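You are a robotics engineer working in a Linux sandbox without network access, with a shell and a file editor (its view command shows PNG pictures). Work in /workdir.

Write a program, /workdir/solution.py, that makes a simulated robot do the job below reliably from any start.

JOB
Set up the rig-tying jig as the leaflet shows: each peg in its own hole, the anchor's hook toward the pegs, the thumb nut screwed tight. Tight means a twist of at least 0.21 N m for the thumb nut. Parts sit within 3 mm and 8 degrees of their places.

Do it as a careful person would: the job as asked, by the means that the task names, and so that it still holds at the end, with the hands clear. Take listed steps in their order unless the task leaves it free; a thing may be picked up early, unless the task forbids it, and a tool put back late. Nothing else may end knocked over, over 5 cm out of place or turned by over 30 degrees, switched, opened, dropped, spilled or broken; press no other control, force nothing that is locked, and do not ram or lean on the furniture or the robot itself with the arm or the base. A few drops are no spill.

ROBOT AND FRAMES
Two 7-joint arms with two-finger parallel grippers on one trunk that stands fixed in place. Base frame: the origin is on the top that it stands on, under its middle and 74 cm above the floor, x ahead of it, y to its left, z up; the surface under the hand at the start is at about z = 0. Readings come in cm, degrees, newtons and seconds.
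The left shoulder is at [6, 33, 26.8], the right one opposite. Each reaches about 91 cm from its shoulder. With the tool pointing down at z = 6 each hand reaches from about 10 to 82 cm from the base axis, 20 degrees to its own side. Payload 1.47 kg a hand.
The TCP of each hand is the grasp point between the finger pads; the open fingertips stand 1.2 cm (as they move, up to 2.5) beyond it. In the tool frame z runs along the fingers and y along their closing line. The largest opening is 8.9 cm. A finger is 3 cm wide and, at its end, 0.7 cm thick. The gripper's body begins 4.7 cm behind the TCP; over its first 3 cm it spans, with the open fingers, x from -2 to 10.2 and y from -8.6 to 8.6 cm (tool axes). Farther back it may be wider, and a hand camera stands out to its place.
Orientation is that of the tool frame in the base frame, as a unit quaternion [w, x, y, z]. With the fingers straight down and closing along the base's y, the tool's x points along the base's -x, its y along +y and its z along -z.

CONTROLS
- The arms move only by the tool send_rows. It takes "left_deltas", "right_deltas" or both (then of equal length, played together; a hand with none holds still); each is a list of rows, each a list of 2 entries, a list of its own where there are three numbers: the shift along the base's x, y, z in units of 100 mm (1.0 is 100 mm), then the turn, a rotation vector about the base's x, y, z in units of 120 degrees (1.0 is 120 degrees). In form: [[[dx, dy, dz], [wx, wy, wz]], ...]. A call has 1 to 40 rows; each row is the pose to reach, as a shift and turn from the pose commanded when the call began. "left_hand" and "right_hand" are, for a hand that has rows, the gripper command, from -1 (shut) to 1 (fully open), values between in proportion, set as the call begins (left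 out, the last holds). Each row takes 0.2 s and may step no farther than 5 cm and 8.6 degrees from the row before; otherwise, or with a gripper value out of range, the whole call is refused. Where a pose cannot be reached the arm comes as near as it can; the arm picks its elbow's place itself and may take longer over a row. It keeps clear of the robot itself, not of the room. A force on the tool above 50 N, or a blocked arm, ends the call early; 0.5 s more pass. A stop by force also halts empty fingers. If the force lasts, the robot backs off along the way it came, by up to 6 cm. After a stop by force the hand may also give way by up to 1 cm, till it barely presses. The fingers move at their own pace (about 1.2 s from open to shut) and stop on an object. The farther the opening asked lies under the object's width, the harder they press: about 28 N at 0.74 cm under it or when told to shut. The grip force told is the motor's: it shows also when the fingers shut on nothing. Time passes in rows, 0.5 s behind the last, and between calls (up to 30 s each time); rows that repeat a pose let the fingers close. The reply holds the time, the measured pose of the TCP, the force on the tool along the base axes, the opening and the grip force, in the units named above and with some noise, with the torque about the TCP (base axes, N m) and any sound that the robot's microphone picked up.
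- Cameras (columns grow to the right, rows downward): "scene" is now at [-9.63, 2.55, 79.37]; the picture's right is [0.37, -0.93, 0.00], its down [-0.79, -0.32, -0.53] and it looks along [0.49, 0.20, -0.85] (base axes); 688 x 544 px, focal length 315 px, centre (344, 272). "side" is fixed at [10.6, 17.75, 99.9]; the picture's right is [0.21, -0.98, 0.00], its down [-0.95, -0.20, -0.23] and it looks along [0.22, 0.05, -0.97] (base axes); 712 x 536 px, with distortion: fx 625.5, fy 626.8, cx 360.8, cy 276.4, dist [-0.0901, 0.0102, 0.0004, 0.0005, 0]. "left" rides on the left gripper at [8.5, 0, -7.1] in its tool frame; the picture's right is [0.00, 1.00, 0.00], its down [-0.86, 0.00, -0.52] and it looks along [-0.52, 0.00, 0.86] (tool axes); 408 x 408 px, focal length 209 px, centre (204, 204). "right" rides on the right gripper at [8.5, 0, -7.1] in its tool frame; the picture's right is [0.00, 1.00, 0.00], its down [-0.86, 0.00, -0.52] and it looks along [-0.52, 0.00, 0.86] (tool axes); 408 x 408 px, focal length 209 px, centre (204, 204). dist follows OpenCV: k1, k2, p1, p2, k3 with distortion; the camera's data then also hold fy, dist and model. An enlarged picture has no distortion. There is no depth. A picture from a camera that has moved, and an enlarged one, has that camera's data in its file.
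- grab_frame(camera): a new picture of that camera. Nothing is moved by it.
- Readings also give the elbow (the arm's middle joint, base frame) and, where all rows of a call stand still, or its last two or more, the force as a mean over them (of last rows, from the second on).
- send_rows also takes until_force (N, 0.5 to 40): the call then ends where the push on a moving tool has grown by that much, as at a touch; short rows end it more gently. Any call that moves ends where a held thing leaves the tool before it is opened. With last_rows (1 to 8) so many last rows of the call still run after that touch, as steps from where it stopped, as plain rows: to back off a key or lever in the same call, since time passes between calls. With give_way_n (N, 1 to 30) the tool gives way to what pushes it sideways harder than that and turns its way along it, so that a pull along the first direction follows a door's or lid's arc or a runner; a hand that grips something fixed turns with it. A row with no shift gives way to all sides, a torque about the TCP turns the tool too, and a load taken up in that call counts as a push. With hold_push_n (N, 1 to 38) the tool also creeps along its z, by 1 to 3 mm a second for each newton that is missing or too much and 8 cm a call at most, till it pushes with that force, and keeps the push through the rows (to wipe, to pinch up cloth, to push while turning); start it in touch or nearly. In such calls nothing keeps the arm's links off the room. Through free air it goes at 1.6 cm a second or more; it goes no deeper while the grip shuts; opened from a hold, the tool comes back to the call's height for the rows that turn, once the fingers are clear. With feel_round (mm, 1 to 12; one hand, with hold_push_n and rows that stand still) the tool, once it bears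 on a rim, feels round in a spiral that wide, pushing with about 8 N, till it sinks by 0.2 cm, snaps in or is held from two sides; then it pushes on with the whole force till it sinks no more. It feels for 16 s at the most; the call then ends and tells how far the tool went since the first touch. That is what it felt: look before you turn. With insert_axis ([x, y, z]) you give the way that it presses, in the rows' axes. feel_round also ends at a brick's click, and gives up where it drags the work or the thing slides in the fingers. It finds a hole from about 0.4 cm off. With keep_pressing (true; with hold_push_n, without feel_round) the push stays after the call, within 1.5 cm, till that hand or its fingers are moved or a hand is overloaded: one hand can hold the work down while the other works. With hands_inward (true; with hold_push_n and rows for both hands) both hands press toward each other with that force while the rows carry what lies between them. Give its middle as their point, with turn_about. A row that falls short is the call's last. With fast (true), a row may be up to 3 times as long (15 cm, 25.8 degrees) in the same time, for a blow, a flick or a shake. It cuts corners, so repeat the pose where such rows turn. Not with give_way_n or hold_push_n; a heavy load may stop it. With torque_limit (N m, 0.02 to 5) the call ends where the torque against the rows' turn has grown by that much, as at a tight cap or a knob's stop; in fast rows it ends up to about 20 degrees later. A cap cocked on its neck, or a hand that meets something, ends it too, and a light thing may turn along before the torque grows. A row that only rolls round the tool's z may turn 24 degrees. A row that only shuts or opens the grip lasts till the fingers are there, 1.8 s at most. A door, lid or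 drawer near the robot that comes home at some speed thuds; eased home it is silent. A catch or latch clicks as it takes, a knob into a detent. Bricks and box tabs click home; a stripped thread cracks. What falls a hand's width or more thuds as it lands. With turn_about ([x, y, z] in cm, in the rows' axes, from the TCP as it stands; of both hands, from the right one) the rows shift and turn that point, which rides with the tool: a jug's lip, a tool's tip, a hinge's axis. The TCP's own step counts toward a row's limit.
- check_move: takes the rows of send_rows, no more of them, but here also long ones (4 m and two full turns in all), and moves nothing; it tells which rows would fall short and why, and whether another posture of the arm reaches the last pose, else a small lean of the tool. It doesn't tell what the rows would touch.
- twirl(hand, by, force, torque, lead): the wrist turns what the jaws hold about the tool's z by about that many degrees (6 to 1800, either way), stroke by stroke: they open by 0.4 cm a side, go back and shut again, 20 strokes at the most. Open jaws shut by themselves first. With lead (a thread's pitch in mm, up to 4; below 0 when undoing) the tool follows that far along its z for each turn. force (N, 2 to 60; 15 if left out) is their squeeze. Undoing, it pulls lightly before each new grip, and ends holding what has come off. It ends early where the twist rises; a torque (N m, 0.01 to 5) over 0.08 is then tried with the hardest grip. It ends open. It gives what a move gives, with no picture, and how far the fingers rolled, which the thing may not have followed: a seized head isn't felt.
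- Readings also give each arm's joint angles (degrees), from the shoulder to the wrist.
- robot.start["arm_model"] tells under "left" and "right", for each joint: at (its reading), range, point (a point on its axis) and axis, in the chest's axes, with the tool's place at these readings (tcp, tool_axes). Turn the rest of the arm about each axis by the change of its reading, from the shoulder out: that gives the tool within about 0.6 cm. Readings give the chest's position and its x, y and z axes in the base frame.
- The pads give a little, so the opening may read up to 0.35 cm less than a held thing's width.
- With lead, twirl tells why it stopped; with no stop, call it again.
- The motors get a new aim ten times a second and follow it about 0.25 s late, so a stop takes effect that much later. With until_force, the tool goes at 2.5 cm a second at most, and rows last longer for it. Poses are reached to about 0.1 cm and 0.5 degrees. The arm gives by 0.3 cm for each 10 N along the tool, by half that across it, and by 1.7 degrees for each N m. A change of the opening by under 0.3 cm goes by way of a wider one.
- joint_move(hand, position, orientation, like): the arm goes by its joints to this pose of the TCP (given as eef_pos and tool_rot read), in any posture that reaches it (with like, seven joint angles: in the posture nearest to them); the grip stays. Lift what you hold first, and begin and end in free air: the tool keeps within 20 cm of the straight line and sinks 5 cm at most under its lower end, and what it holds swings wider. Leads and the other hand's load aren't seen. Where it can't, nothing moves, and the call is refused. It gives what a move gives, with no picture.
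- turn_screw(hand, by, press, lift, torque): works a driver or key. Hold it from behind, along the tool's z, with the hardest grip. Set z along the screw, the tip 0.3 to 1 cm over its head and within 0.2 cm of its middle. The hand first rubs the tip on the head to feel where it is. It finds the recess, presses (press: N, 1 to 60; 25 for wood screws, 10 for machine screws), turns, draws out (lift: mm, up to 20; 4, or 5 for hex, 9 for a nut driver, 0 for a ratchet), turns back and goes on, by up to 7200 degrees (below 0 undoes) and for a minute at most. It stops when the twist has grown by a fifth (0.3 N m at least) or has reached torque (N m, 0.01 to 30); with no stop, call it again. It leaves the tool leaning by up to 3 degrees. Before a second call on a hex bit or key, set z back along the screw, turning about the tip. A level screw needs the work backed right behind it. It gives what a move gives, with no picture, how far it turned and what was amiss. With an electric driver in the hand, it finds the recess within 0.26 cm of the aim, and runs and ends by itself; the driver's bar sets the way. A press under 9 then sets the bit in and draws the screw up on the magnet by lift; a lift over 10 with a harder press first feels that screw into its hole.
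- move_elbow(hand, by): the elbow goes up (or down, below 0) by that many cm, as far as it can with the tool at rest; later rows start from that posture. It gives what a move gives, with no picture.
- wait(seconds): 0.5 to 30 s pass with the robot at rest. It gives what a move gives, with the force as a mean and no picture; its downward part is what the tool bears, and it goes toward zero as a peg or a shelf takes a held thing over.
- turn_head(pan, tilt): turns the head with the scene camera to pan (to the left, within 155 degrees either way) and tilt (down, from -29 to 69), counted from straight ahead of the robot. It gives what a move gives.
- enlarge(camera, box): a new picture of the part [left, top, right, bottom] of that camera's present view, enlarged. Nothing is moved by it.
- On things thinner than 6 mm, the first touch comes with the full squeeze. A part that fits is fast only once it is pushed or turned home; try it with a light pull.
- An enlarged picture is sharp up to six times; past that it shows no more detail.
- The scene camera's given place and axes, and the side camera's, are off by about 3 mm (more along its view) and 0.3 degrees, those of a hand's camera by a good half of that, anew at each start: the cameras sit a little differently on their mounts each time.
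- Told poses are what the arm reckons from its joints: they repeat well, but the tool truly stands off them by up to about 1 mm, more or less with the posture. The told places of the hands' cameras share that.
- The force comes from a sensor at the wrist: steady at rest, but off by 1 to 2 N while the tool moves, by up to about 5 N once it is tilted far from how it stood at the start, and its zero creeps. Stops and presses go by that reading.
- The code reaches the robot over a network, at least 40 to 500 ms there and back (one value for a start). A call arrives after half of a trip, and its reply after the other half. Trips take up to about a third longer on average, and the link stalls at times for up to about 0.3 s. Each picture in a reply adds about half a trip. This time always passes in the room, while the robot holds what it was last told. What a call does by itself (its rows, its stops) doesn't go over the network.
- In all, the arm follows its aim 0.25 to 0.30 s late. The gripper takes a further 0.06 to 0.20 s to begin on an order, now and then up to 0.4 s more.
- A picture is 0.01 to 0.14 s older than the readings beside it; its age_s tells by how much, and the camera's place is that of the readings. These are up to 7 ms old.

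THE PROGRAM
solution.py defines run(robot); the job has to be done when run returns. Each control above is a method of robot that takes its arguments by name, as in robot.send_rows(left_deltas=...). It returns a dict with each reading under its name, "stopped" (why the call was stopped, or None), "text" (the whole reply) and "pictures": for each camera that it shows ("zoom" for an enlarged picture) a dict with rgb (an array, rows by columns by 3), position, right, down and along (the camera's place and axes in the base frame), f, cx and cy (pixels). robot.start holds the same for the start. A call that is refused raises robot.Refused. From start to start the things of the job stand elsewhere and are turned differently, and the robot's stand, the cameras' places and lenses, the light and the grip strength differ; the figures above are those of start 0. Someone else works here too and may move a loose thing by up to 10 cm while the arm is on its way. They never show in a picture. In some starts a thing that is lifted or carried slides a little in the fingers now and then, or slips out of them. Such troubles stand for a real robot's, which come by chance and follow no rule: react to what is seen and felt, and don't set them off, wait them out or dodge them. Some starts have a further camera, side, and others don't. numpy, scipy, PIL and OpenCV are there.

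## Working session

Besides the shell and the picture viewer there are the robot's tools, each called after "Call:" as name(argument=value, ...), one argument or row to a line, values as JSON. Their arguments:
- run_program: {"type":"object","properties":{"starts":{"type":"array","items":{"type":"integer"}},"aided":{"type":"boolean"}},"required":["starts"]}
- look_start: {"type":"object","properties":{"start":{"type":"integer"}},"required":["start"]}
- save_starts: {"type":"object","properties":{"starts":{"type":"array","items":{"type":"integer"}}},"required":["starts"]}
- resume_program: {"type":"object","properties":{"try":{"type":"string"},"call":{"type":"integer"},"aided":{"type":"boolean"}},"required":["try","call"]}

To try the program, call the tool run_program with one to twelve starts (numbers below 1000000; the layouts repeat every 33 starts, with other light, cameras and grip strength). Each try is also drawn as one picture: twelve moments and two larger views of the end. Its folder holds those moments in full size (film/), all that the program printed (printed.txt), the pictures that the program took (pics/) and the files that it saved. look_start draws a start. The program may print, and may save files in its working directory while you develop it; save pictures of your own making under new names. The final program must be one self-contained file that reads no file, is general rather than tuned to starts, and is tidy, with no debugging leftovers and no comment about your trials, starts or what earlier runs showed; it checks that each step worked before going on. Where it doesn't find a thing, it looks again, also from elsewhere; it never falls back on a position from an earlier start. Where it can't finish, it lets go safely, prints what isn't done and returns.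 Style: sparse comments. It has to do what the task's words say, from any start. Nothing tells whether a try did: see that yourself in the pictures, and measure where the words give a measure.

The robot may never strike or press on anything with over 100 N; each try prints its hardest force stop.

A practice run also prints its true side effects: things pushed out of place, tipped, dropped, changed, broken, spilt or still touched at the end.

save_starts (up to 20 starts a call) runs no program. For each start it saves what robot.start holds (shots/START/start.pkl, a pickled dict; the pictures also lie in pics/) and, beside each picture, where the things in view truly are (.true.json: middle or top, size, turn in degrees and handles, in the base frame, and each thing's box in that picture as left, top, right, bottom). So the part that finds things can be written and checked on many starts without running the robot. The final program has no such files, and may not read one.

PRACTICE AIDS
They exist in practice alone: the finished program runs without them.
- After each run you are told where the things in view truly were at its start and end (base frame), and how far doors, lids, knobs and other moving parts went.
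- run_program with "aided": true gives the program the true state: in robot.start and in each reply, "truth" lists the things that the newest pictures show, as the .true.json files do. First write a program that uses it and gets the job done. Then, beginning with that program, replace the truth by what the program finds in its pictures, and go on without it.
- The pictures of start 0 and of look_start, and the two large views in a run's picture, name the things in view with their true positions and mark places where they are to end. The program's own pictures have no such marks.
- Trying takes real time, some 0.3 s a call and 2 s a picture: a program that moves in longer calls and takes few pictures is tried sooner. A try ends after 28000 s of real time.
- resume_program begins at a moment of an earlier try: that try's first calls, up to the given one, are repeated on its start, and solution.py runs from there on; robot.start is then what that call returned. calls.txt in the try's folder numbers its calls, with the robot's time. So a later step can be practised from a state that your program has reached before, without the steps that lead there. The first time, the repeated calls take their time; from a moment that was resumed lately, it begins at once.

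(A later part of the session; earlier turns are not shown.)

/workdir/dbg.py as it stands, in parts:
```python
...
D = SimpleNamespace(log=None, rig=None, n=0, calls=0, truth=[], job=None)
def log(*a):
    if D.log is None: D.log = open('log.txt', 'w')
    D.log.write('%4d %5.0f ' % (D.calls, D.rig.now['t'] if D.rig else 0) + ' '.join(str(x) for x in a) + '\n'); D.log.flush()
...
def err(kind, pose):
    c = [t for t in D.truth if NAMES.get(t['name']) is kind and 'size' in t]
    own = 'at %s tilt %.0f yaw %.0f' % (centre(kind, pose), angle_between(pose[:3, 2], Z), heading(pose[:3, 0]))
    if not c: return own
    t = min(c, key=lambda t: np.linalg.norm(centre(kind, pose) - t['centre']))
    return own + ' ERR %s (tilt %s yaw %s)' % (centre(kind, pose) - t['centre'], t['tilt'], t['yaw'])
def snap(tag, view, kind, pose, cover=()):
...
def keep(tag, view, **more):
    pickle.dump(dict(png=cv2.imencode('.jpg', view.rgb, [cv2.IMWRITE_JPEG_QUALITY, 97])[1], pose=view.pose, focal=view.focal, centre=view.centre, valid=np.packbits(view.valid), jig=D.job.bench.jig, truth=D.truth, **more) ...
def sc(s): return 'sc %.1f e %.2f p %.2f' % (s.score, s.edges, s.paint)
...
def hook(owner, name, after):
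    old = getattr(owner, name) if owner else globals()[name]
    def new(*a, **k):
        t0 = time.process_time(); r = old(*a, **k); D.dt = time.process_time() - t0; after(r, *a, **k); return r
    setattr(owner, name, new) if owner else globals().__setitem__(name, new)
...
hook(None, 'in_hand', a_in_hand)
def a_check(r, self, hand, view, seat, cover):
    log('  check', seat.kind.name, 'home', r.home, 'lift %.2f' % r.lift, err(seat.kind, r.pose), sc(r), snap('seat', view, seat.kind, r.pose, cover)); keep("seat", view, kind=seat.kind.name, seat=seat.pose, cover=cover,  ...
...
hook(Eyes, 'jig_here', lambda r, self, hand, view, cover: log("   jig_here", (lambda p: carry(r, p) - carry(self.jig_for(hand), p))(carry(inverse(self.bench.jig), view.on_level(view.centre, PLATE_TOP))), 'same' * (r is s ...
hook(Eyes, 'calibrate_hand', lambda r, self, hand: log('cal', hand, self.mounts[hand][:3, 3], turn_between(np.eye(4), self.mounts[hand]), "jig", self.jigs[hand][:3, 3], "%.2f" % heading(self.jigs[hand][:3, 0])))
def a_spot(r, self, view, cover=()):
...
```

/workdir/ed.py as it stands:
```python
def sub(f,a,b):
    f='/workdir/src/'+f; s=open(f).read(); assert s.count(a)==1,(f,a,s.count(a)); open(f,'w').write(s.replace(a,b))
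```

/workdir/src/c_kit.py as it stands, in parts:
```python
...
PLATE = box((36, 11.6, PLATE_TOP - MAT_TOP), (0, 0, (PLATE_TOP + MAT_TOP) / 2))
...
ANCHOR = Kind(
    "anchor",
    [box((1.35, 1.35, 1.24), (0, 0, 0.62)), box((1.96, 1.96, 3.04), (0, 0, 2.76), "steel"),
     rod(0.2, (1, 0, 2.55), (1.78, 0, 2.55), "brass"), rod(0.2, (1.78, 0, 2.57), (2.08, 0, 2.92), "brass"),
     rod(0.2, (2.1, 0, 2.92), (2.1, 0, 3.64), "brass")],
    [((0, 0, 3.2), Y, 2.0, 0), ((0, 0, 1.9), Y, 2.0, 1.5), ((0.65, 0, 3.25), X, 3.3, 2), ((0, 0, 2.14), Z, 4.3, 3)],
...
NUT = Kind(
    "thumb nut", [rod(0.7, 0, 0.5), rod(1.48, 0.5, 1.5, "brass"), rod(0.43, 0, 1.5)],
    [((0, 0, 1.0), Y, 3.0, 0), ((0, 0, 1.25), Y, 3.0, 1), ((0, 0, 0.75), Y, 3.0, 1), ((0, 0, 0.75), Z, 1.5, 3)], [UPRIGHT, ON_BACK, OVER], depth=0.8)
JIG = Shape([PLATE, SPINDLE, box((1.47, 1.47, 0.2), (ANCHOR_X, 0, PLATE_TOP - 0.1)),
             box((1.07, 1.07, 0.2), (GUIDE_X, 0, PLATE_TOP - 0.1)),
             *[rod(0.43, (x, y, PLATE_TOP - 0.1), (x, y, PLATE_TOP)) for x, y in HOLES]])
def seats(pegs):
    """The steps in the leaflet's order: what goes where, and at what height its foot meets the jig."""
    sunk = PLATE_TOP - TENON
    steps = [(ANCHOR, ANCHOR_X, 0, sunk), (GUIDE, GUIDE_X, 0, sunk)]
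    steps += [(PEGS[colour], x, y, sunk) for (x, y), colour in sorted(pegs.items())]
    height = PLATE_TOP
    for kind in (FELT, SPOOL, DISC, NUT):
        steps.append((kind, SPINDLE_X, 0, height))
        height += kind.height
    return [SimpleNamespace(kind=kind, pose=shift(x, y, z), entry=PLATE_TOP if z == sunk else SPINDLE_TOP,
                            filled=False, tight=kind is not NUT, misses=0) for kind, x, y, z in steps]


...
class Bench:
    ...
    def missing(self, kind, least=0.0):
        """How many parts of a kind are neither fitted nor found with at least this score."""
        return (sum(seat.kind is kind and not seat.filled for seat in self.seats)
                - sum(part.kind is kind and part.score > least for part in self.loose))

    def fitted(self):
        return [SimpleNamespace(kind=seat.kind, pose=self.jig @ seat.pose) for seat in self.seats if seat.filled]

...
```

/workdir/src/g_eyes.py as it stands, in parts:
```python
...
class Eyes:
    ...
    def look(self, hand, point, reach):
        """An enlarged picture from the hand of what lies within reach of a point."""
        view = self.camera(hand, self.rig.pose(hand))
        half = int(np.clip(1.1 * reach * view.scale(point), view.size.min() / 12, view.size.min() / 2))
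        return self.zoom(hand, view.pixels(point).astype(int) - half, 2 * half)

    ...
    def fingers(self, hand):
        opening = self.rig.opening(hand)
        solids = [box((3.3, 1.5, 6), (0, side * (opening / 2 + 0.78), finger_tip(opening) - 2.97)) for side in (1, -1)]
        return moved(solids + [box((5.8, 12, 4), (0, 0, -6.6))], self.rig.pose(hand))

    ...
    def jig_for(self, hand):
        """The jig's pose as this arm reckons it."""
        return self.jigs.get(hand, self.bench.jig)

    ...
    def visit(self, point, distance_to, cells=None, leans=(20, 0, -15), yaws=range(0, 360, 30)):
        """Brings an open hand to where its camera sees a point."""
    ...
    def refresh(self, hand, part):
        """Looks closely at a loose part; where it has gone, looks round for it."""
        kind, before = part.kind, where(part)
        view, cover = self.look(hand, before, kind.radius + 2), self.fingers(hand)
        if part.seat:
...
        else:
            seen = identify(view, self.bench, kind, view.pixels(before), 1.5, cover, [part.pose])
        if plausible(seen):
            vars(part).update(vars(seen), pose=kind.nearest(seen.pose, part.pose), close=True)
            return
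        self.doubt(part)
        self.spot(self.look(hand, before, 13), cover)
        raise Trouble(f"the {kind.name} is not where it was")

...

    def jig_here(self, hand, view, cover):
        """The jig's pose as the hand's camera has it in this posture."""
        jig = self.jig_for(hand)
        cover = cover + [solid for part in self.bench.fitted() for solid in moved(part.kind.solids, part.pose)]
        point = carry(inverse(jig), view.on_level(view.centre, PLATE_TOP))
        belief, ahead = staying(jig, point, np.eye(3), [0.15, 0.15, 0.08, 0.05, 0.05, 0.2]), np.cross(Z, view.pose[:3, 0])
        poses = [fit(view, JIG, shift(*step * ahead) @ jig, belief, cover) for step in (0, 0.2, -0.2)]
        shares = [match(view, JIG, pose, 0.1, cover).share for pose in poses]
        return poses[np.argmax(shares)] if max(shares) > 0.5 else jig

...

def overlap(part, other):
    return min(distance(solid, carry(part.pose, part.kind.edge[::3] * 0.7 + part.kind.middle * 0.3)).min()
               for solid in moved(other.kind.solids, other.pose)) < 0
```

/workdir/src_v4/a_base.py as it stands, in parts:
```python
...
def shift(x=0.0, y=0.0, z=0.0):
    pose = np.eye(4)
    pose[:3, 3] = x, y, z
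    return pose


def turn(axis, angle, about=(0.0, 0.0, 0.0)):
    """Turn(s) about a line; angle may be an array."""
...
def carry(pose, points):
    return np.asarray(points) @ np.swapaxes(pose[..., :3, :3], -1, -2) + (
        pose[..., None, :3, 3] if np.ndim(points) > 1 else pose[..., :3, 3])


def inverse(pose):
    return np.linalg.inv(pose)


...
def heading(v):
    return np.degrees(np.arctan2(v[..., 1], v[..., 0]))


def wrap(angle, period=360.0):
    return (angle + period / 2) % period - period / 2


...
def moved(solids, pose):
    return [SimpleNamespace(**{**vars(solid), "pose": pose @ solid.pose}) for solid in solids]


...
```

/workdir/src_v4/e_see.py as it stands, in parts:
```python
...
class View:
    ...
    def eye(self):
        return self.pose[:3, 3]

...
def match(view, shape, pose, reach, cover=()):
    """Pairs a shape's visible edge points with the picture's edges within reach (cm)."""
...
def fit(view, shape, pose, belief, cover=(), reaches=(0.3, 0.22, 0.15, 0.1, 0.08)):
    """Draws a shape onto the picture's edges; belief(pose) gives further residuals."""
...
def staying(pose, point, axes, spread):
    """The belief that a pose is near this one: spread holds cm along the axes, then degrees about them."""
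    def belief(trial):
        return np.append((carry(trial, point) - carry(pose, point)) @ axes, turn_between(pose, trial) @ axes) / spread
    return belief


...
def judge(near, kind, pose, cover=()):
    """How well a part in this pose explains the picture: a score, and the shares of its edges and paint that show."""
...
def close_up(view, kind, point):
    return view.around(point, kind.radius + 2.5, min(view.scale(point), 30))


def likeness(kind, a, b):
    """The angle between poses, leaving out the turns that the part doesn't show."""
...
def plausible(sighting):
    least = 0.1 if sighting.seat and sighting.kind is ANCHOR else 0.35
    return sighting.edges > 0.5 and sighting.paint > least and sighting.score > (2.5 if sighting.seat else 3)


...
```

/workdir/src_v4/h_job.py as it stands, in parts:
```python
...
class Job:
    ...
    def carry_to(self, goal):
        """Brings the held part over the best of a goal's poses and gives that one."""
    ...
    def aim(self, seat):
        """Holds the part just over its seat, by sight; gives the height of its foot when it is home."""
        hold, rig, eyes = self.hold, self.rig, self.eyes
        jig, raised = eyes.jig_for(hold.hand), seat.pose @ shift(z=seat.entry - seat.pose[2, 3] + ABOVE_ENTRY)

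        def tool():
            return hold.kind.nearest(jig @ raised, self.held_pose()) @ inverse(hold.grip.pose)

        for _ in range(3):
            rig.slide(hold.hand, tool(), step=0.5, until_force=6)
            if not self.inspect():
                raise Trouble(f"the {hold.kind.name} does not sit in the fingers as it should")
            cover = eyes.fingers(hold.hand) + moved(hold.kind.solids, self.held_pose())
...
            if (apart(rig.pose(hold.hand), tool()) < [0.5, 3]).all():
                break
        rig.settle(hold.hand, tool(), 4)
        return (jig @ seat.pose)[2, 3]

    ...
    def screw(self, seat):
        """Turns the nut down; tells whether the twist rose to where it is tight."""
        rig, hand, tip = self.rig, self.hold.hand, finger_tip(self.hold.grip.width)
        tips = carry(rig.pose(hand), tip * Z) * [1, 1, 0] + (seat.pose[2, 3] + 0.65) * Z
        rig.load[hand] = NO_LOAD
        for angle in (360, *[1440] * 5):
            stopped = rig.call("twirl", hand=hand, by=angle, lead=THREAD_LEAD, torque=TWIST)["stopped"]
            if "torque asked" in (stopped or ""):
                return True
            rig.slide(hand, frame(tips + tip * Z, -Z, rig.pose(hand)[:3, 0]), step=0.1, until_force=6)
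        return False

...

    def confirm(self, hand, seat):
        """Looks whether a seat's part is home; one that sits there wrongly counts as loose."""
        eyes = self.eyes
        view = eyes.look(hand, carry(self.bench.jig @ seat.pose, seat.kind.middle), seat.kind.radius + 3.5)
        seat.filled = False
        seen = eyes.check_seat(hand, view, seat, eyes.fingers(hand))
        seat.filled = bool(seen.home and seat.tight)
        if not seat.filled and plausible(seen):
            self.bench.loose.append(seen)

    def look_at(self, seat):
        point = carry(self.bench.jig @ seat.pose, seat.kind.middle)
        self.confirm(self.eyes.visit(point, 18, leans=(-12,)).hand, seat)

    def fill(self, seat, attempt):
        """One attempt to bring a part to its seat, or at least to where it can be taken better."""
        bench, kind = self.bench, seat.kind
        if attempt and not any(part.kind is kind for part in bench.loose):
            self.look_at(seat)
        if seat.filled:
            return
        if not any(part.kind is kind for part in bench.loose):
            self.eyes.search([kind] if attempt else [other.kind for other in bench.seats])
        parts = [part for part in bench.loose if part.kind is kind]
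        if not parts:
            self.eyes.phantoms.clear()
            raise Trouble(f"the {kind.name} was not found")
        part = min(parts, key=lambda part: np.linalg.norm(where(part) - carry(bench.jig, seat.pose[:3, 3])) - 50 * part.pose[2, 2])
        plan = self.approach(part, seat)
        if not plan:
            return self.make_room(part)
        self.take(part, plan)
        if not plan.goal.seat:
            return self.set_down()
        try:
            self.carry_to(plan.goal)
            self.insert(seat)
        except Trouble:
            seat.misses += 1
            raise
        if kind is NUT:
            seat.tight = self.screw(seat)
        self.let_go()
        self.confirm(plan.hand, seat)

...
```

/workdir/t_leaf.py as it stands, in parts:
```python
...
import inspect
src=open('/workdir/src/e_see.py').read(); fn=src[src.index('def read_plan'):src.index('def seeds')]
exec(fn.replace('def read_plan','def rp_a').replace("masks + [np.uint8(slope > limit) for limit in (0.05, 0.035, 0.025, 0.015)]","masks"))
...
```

```bash
cd /workdir && python - <<'E'
from ed import sub
s=open('/workdir/src/g_eyes.py').read()
a=s.index('    def jig_here('); b=s.index('def overlap(')
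s=s[:a]+'''    def jig_here(self, hand, point, cover):
        """The jig's pose near a point as the hand's camera has it; the plate has a little play between its cleats."""
        jig, view = self.jig_for(hand), self.look(hand, point, 8)
        cover = cover + [solid for part in self.bench.fitted() for solid in moved(part.kind.solids, part.pose)]
        belief = staying(jig, carry(inverse(jig), point), np.eye(3), [0.15, 0.15, 0.08, 0.05, 0.05, 0.3])
        poses = [fit(view, JIG, shift(*step) @ jig, belief, cover) for step in 0.25 * np.array([0 * X, X, -X, Y, -Y])]
        merits = [match(view, JIG, pose, 0.1, cover).share - 0.03 * np.linalg.norm(belief(pose)) for pose in poses]
        return poses[np.argmax(merits)] if max(merits) > 0.45 else jig

    def check_seat(self, hand, seat):
        """Sees whether a seat's part sits in it, and if not, how it stands there."""
        kind, cover, pose = seat.kind, self.fingers(hand), self.bench.jig @ seat.pose
        jig = self.jig_here(hand, pose[:3, 3], cover + moved(kind.solids, pose))
        pose, cover, found = jig @ seat.pose, cover + moved([PLATE], jig), []
        near = close_up(self.look(hand, carry(pose, kind.middle), kind.radius + 2.5), kind, carry(pose, kind.middle))
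        yaws = [0] if kind.round else range(0, 360 // len(kind.twins), 90)
        for lift, yaw in itertools.product(np.arange(0, seat.entry - seat.pose[2, 3] + 0.3, 0.45), yaws):
            start = pose @ shift(z=lift) @ turn(Z, yaw)
            upright = staying(start, 0 * Z, np.eye(3), [0.08, 0.08, 0.3, 1, 1, 3])
            found.append(judge(near, kind, fit(near, kind, start, upright, cover), cover))
            found[-1].score -= 0.1 * abs(found[-1].score) * bool(lift or yaw)
        seen = max(found, key=lambda sighting: sighting.score)
        seen.seat = seat
        seen.home = plausible(seen) and seen.pose[2, 3] < pose[2, 3] + 0.3 and likeness(kind, seen.pose, pose) < 7
        return seen

    def review(self, seat, hand=None):
        """Checks a seat, from where a hand is or from nearby; what seems amiss is looked at from other sides."""
        point, yaws = carry(self.bench.jig @ seat.pose, seat.kind.middle), np.arange(0, 360, 30)
        for _ in range(3):
            hand = hand or self.visit(point, 18, leans=(-12,), yaws=yaws).hand
            seen = self.check_seat(hand, seat)
            if seen.home:
                break
            hand, yaws = None, yaws[np.abs(wrap(yaws + 90 - heading(self.rig.pose(hand)[:3, 1]))) > 50]
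        return seen


'''+s[b:]
open('/workdir/src/g_eyes.py','w').write(s)
sub('g_eyes.py',"""        view, cover = self.look(hand, before, kind.radius + 2), self.fingers(hand)
        if part.seat:
            seen = self.check_seat(hand, view, part.seat, cover)
        else:
""","""        cover = self.fingers(hand)
        if part.seat:
            seen = self.check_seat(hand, part.seat)
        else:
            view = self.look(hand, before, kind.radius + 2)
""")
sub('e_see.py',"""    least = 0.1 if sighting.seat and sighting.kind is ANCHOR else 0.35
    return sighting.edges > 0.5 and sighting.paint > least and sighting.score > (2.5 if sighting.seat else 3)""","""    paint, score = (0.1, 2.5) if sighting.seat else (0.35, 3)
    return sighting.edges > 0.5 and sighting.paint > paint and sighting.score > score""")
sub('h_job.py',"""            jig = eyes.jig_here(hold.hand, eyes.look(hold.hand, carry(jig, raised[:3, 3]), 8), cover)""","""            jig = eyes.jig_here(hold.hand, carry(jig, raised[:3, 3]), cover)""")
s=open('/workdir/src/h_job.py').read()
a=s.index('    def confirm('); b=s.index('    def fill(')
s=s[:a]+'''    def confirm(self, seat, hand=None):
        """Looks whether a seat's part is home; one that sits there wrongly counts as loose."""
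        seat.filled = False
        seen = self.eyes.review(seat, hand)
        seat.filled = bool(seen.home and seat.tight)
        self.bench.loose = [part for part in self.bench.loose if part.seat is not seat]
        if not seat.filled and plausible(seen):
            self.bench.loose.append(seen)

'''+s[b:]
open('/workdir/src/h_job.py','w').write(s)
sub('h_job.py',"""        if attempt and not any(part.kind is kind for part in bench.loose):
            self.look_at(seat)
""","""        if seat.tried and bench.missing(kind) > 0:
            self.confirm(seat)
""")
sub('h_job.py',"""        try:
            self.carry_to(plan.goal)
""","""        try:
            self.carry_to(plan.goal)
            seat.tried = True
""")
sub('h_job.py',"self.confirm(plan.hand, seat)","self.confirm(seat, plan.hand)")
sub('h_job.py',"                    self.look_at(seat)","                    self.confirm(seat)")
sub('h_job.py',"(360, *[1440] * 5)","(360, *[1440] * 7)")
sub('c_kit.py',"filled=False, tight=kind is not NUT, misses=0)","filled=False, tried=False, tight=kind is not NUT, misses=0)")
s=open('/workdir/dbg.py').read()
a=s.index('def a_check('); b=s.index("hook(Eyes, 'calibrate_hand'")
s=s[:a]+'''hook(Eyes, 'look', lambda r, self, *a: setattr(D, 'view', r))
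def a_check(r, self, hand, seat):
    cover = self.fingers(hand)
    log('  check', seat.kind.name, 'home', r.home, 'lift %.2f' % (r.pose[2, 3] - (D.jig @ seat.pose)[2, 3]), err(seat.kind, r.pose), sc(r), snap('seat', D.view, seat.kind, r.pose, cover)); keep("seat", D.view, kind=seat.kind.name, seat=seat.pose, cover=cover, own=self.jig_for(hand), here=D.jig)
hook(Eyes, 'check_seat', a_check)
def a_jig(r, self, hand, point, cover):
    D.jig = r; p = carry(inverse(self.jig_for(hand)), point); D.n += 1
    cover = cover + [solid for part in self.bench.fitted() for solid in moved(part.kind.solids, part.pose)]
    log("   jig_here", carry(r, p) - point, '%.2f' % match(D.view, JIG, r, .1, cover).share, 'same' * (r is self.jig_for(hand)), '#%d' % D.n); keep('jig', D.view, own=self.jig_for(hand), cover=cover, point=point, here=r)
hook(Eyes, 'jig_here', a_jig)
'''+s[b:]
open('/workdir/dbg.py','w').write(s)
E
grep -n "\.lift\|look_at" src/*.py
```

```text
(no output)
```

```bash
cd /workdir && wc -l src/*.py dbg.py && cat src/a_base.py src/b_arm.py
```

```text
   158 src/a_base.py
   131 src/b_arm.py
   250 src/c_kit.py
   205 src/d_rig.py
   402 src/e_see.py
   229 src/f_plan.py
   264 src/g_eyes.py
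   328 src/h_job.py
   101 dbg.py
  2068 total
"""Sets up the rig-tying jig after its leaflet. Lengths in cm, angles in degrees, poses as 4x4 matrices."""
import copy
import heapq
import itertools
from collections import Counter
from contextlib import suppress
from functools import cache, cached_property
from types import SimpleNamespace

import cv2
import numpy as np
from numpy.lib.stride_tricks import sliding_window_view
from scipy.sparse import csr_matrix
from scipy.spatial.transform import Rotation

X, Y, Z = np.eye(3)
HANDS = ("left", "right")


class Trouble(Exception):
    """A step did not work out; it may be tried again."""


class Impasse(Trouble):
    """A move can't be made that way."""


# ---------------------------------------------------------------- geometry

def unit(v):
    return v / np.maximum(np.linalg.norm(v, axis=-1, keepdims=True), 1e-12)


def shift(x=0.0, y=0.0, z=0.0):
    pose = np.eye(4)
    pose[:3, 3] = x, y, z
    return pose


def turn(axis, angle, about=(0.0, 0.0, 0.0)):
    """Turn(s) about a line; angle may be an array."""
    a = np.radians(np.asarray(angle, float))[..., None, None]
    k = np.cross(np.eye(3), axis)
    rot = np.eye(3) + np.sin(a) * k + (1 - np.cos(a)) * (k @ k)
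    pose = np.zeros(rot.shape[:-2] + (4, 4))
    pose[..., :3, :3], pose[..., :3, 3], pose[..., 3, 3] = rot, about - rot @ about, 1
    return pose


def frame(point, z, x):
    """The pose at point with this z axis and its x axis as near to x as can be."""
    z = unit(np.asarray(z, float))
    y = unit(np.cross(z, x))
    pose = np.eye(4)
    pose[:3] = np.column_stack([np.cross(y, z), y, z, point])
    return pose


def nudge(pose, step, about):
    """Shifts a pose by step[:3] and turns it about a point by the vector step[3:] (radians)."""
    move = np.eye(4)
    move[:3, :3] = Rotation.from_rotvec(step[3:6]).as_matrix()
    move[:3, 3] = about - move[:3, :3] @ about + step[:3]
    return move @ pose


def carry(pose, points):
    return np.asarray(points) @ np.swapaxes(pose[..., :3, :3], -1, -2) + (
        pose[..., None, :3, 3] if np.ndim(points) > 1 else pose[..., :3, 3])


def inverse(pose):
    return np.linalg.inv(pose)


def angle_between(a, b):
    return np.degrees(np.arccos(np.clip(np.sum(unit(a) * unit(b), -1), -1, 1)))


def turn_between(a, b):
    return Rotation.from_matrix(b[:3, :3] @ a[:3, :3].T).as_rotvec(degrees=True)


def apart(a, b):
    """Distance and angle between two poses."""
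    return np.array([np.linalg.norm(a[:3, 3] - b[:3, 3]), np.linalg.norm(turn_between(a, b))])


def heading(v):
    return np.degrees(np.arctan2(v[..., 1], v[..., 0]))


def wrap(angle, period=360.0):
    return (angle + period / 2) % period - period / 2


def balls(start, end, radius, count):
    return np.column_stack([np.linspace(start, end, count), np.full(count, radius)])


DOWN = turn(Y, 180)


def box(size, middle, paint=None):
    return SimpleNamespace(pose=shift(*middle), half=np.array(size) / 2, round=False, paint=paint)


def rod(radius, start, end, paint=None):
    """A cylinder between two points, or between two heights on the z axis."""
    start, end = (np.array(p, float) if np.ndim(p) else p * Z for p in (start, end))
    half = np.array([radius, radius, np.linalg.norm(end - start) / 2])
    return SimpleNamespace(pose=frame((start + end) / 2, end - start, [1, 0.01, 0.01]), half=half, round=True, paint=paint)


def moved(solids, pose):
    return [SimpleNamespace(**{**vars(solid), "pose": pose @ solid.pose}) for solid in solids]


def distance(solid, points):
    """Signed distance from a solid."""
    local = (points - solid.pose[:3, 3]) @ solid.pose[:3, :3]
    if solid.round:
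        out = np.stack([np.hypot(local[..., 0], local[..., 1]), np.abs(local[..., 2])], -1) - solid.half[1:]
    else:
        out = np.abs(local) - solid.half
    return np.linalg.norm(np.maximum(out, 0), axis=-1) + np.minimum(out.max(-1), 0)


def solid_gap(group, solids, enough=3.0):
    """Least gap between each set of balls (..., n, 4) and the solids, told up to enough."""
    flat = group.reshape(-1, 4)
    gap = np.full(len(flat), enough)
    for solid in solids:
        extent = np.abs(solid.pose[:3, :3]) @ solid.half + enough
        near = np.flatnonzero(flat[:, 2] - flat[:, 3] < solid.pose[2, 3] + extent[2])
        near = near[(np.abs(flat[near, :2] - solid.pose[:2, 3]) < extent[:2] + flat[near, 3:]).all(1)]
        gap[near] = np.minimum(gap[near], distance(solid, flat[near, :3]) - flat[near, 3])
    return gap.reshape(group.shape[:-1]).min(-1)


def hidden(points, eye, solids, skin=0.02):
    """Which points lie in or behind a solid, seen from eye (one place, or one for each point)."""
    covered = np.zeros(points.shape[:-1], bool)
    for solid in solids:
        start = (points - solid.pose[:3, 3]) @ solid.pose[:3, :3]
        way = (eye - points) @ solid.pose[:3, :3] + 1e-9
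        half = solid.half - skin
        first, second = (-half - start) / way, (half - start) / way
        enter, leave = np.minimum(first, second), np.maximum(first, second)
        if solid.round:
            a = np.sum(way[..., :2] ** 2, -1)
            b = np.sum(way[..., :2] * start[..., :2], -1) / a
            root = np.sqrt(np.maximum(b * b - (np.sum(start[..., :2] ** 2, -1) - half[0] ** 2) / a, 0))
            enter[..., 0], leave[..., 0] = -b - root, -b + root
        covered |= np.maximum(enter.max(-1), 0) < np.minimum(leave.min(-1), 1)
    return covered


# ---------------------------------------------------------------- the robot's body

HOME = np.array([0.0, 0, 0, 90, 0, 90, 0])
# Balls (x, y, z, radius) round the right arm's links in the posture HOME, from its shoulder.
LINK_BALLS = (
    np.array([[0, 0, -26.8, 6.4], [0, 0, -23, 5.7], [0, 0, -19, 5.2], [0, 0, -15.5, 4.8], [0, 0, -12, 4.5]]),
    np.vstack([balls([0, -1, -8], [0, -2.5, 0], 4.8, 3), [[0, 2.5, 0, 4.8]]]),
    np.vstack([balls([0, 5, 0], [0, 8.5, 0], 4.9, 2), balls([0, 8.5, 4], [0, 8.5, 12], 4.7, 3),
               balls([0, 5, 12.5], [0, 0, 12.5], 4.8, 2), [[0, 0, 17, 4.7]]]),
    np.vstack([balls([0.5, 0.5, 21.5], [5.2, 3, 29.3], 4.6, 3), [[5.2, -1.5, 29.3, 4.5]]]),
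    np.vstack([balls([5.2, -6.5, 29.3], [13, -7, 37], 4.4, 3), balls([14.5, -3, 37], [16, 1.5, 37], 4.5, 2),
               [[22, 0, 37, 4.3]]]),
    np.vstack([balls([26, 0, 37], [29, 0, 37], 4.3, 2), balls([31, -5, 37], [39.5, -7, 37], 3.6, 3)]),
    np.vstack([[[39.5, -1, 37, 3.9], [43, 0, 37, 4.3]], balls([47.1, 0, 38.5], [47.1, 0, 32], 4.1, 3)]),
)
MAST = np.vstack([[[0, 0, 0, 5.2], [0, 0, 4, 4.5], [4, 0, 9, 3.2]], balls([-1, 0, 9], [-8, 0, 75], 3.0, 18)])
# The space round an arm's foot from which the robot keeps a hand.
POST = rod(7.7, (1.2, 0, -5), (1.2, 0, 40))
# Coarse balls round the hand, in the tool frame.
HAND_BALLS = np.vstack([
    [[0, 0, -16.5, 4.1], [8.9, 0, -8.2, 2.4], [5.5, 0, -10.5, 1.5], [-4.5, 0, -10, 2.7]],
    balls([0, -2, -12.5], [0, 2, -12.5], 3.8, 2), balls([0, -2.8, -7.8], [0, 2.8, -7.8], 3.6, 3),
    balls([0, -5.8, -5], [0, 5.8, -5], 1.7, 2), balls([0, -2.6, -2.5], [0, 2.6, -2.5], 2.0, 2),
    balls([0, -1.6, 0.9], [0, 1.6, 0.9], 1.9, 2)])
LENS = np.array([8.5, 0, -7.1])
FULL_OPENING = 8.9


def finger_tip(opening):
    """How far the fingertips stand beyond the TCP; the fingers swing on links 5.5 cm long."""
    return np.sqrt(5.5 ** 2 - (opening / 2 - 0.85) ** 2) - 2.96


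@cache
def hand_points(opening):
    """Fine balls round the hand at this opening, in the tool frame; the fingers' come first."""
    tip, inner = finger_tip(opening), opening / 2
    finger = [[x, inner + 0.35, tip - z, 0.35] for x in np.linspace(-1.25, 1.25, 5) for z in (0.35, 1, 1.8, 2.7, 3.6)]
    finger += [[x, inner + 0.9, tip - z, 0.45] for x in (-0.4, 0.4) for z in (1.2, 2, 3, 4)]
    finger += [[x, inner + 1.1, tip - 4.6, 0.7] for x in (-0.8, 0.8)]
    finger += [[0, inner + 1.1 + y, tip - 4.6 - z, 0.9] for y, z in ((1, 1), (2.2, 2), (3.3, 2.8))]
    finger = np.array(finger)
    body = [[x, y, -5.9, 1.2] for x in (-1.5, 1.5) for y in np.linspace(-4.2, 4.2, 5)]
    body += [[x, y, z, 0.5] for x, z in ((7.6, -7.9), (9.4, -7.2), (10.2, -8.6)) for y in (-0.9, 0.9)]
    body += [[-5.2, y, z, 0.5] for y in (-1.4, 1.4) for z in (-8.7, -11.4)]
    return np.vstack([finger, finger * [1, -1, 1, 1], body, HAND_BALLS[[0, 2, 4, 5, 6, 7, 8]]])


def ball_gap(a, b):
    """Least gap between the sets of balls a (..., n, 4) and b (..., m, 4)."""
    apart = np.linalg.norm(a[..., :, None, :3] - b[..., None, :, :3], axis=-1)
    return (apart - a[..., :, None, 3] - b[..., None, :, 3]).min((-1, -2))


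def carry_balls(pose, group):
    centres = carry(pose, group[:, :3])
    return np.concatenate([centres, np.broadcast_to(group[:, 3:], centres.shape[:-1] + (1,))], -1)


class Arm:
    """Kinematics and shape of one arm."""

    def __init__(self, start, hand):
        model = start["arm_model"][hand]
        self.range = np.array(model["range"])
        self.axis = unit(np.array(model["axis"]))
        self.point = np.array(model["point"]) + start["chest position"]
        tool = frame(np.add(model["tcp"], start["chest position"]), model["tool_axes"][2], model["tool_axes"][0])
        links = self.links(2 * HOME - model["at"])
        self.axis = np.array([link[:3, :3] @ a for link, a in zip(links, self.axis)])
        self.point = np.array([carry(link, p) for link, p in zip(links, self.point)])
        self.tool = links[7] @ tool
        self.shoulder = self.point[1]
        self.side = 1 if hand == "right" else -1
        self.shape = [group * [1, self.side, 1, 1] + np.append(self.shoulder, 0) for group in LINK_BALLS]
        self.shape.append(carry_balls(self.tool, HAND_BALLS))

    def links(self, joints):
        moved = [np.broadcast_to(np.eye(4), np.shape(joints)[:-1] + (4, 4))]
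        for i in range(7):
            moved.append(moved[-1] @ turn(self.axis[i], joints[..., i] - HOME[i], self.point[i]))
        return moved

    def pose(self, joints):
        return self.links(joints)[7] @ self.tool

    def body(self, joints):
        return [carry_balls(link, group) for link, group in zip(self.links(joints), self.shape)]

    def slack(self, joints):
        return np.minimum(joints - self.range[:, 0], self.range[:, 1] - joints).min(-1)

    def postures(self, pose, rolls=np.arange(-168.0, 169, 6)):
        """All joint angles that give this tool pose, at these angles of the last joint."""
        sixth = pose @ inverse(self.tool) @ turn(self.axis[6], -rolls, self.point[6])
        wrist = carry(sixth, self.point[5]) - self.shoulder
        upper, fore = (self.point[3] - self.shoulder)[::2], (self.point[5] - self.point[3])[::2]
        a, b = np.linalg.norm(upper), np.linalg.norm(fore)
        bend = (np.sum(wrist ** 2, -1) - a * a - b * b) / (2 * a * b)
        elbow = np.degrees(np.arccos(np.clip(bend, -1, 1)) - np.arccos(upper @ fore / a / b))
        fourth = turn(self.axis[3], elbow, self.point[3])
        reach, along = unit(carry(fourth, self.point[5]) - self.shoulder), unit(wrist)
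        forearm = fourth[:, :3, :3] @ X
        c = np.sum(forearm * reach, -1)
        normal = unit(forearm - c[:, None] * reach)
        hinge = sixth[:, :3, :3] @ Y
        lean = np.sum(hinge * along, -1)
        first = unit(hinge - lean[:, None] * along)
        swivel = -c * lean / np.sqrt(np.maximum((1 - c * c) * (1 - lean * lean), 1e-12))
        valid = (np.abs(bend) < 1) & (np.abs(swivel) < 1)
        found = []
        for way, flip in itertools.product((1, -1), repeat=2):
            n = swivel[:, None] * first + way * np.sqrt(np.maximum(1 - swivel ** 2, 0))[:, None] * np.cross(along, first)
            third = np.stack([along, n, np.cross(along, n)], -1) @ np.stack([reach, normal, np.cross(reach, normal)], -2)
            rest = np.swapaxes(third @ fourth[:, :3, :3], 1, 2) @ sixth[:, :3, :3]
            joints = np.degrees(np.column_stack([
                self.side * np.arctan2(flip * third[:, 1, 2], flip * third[:, 0, 2]),
                flip * np.arccos(np.clip(third[:, 2, 2], -1, 1)),
                self.side * np.arctan2(flip * third[:, 2, 1], -flip * third[:, 2, 0]), np.radians(elbow),
                self.side * np.arctan2(rest[:, 2, 1], rest[:, 1, 1]), np.arctan2(rest[:, 0, 2], rest[:, 0, 0]),
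                np.radians(rolls)])) + HOME * [1, 1, 1, 1, 1, 1, 0]
            joints[:, 5] = wrap(joints[:, 5])
            found.append(joints[valid & (self.slack(joints) > 0)])
        return np.vstack(found)

    def own_gap(self, body):
        trunk = np.concatenate(body[:3], -2)
        gaps = [ball_gap(np.concatenate(body[5:], -2), trunk), ball_gap(np.concatenate(body[6:], -2), body[3]),
                ball_gap(body[7], body[4]), ball_gap(np.concatenate(body[3:5], -2), np.concatenate(body[:2], -2)),
                ball_gap(body[7][..., 1:, :], body[5]) + 1.5, ball_gap(body[2][..., 2:, :], body[0]) + 1.5]
        return np.min(gaps, 0)
```

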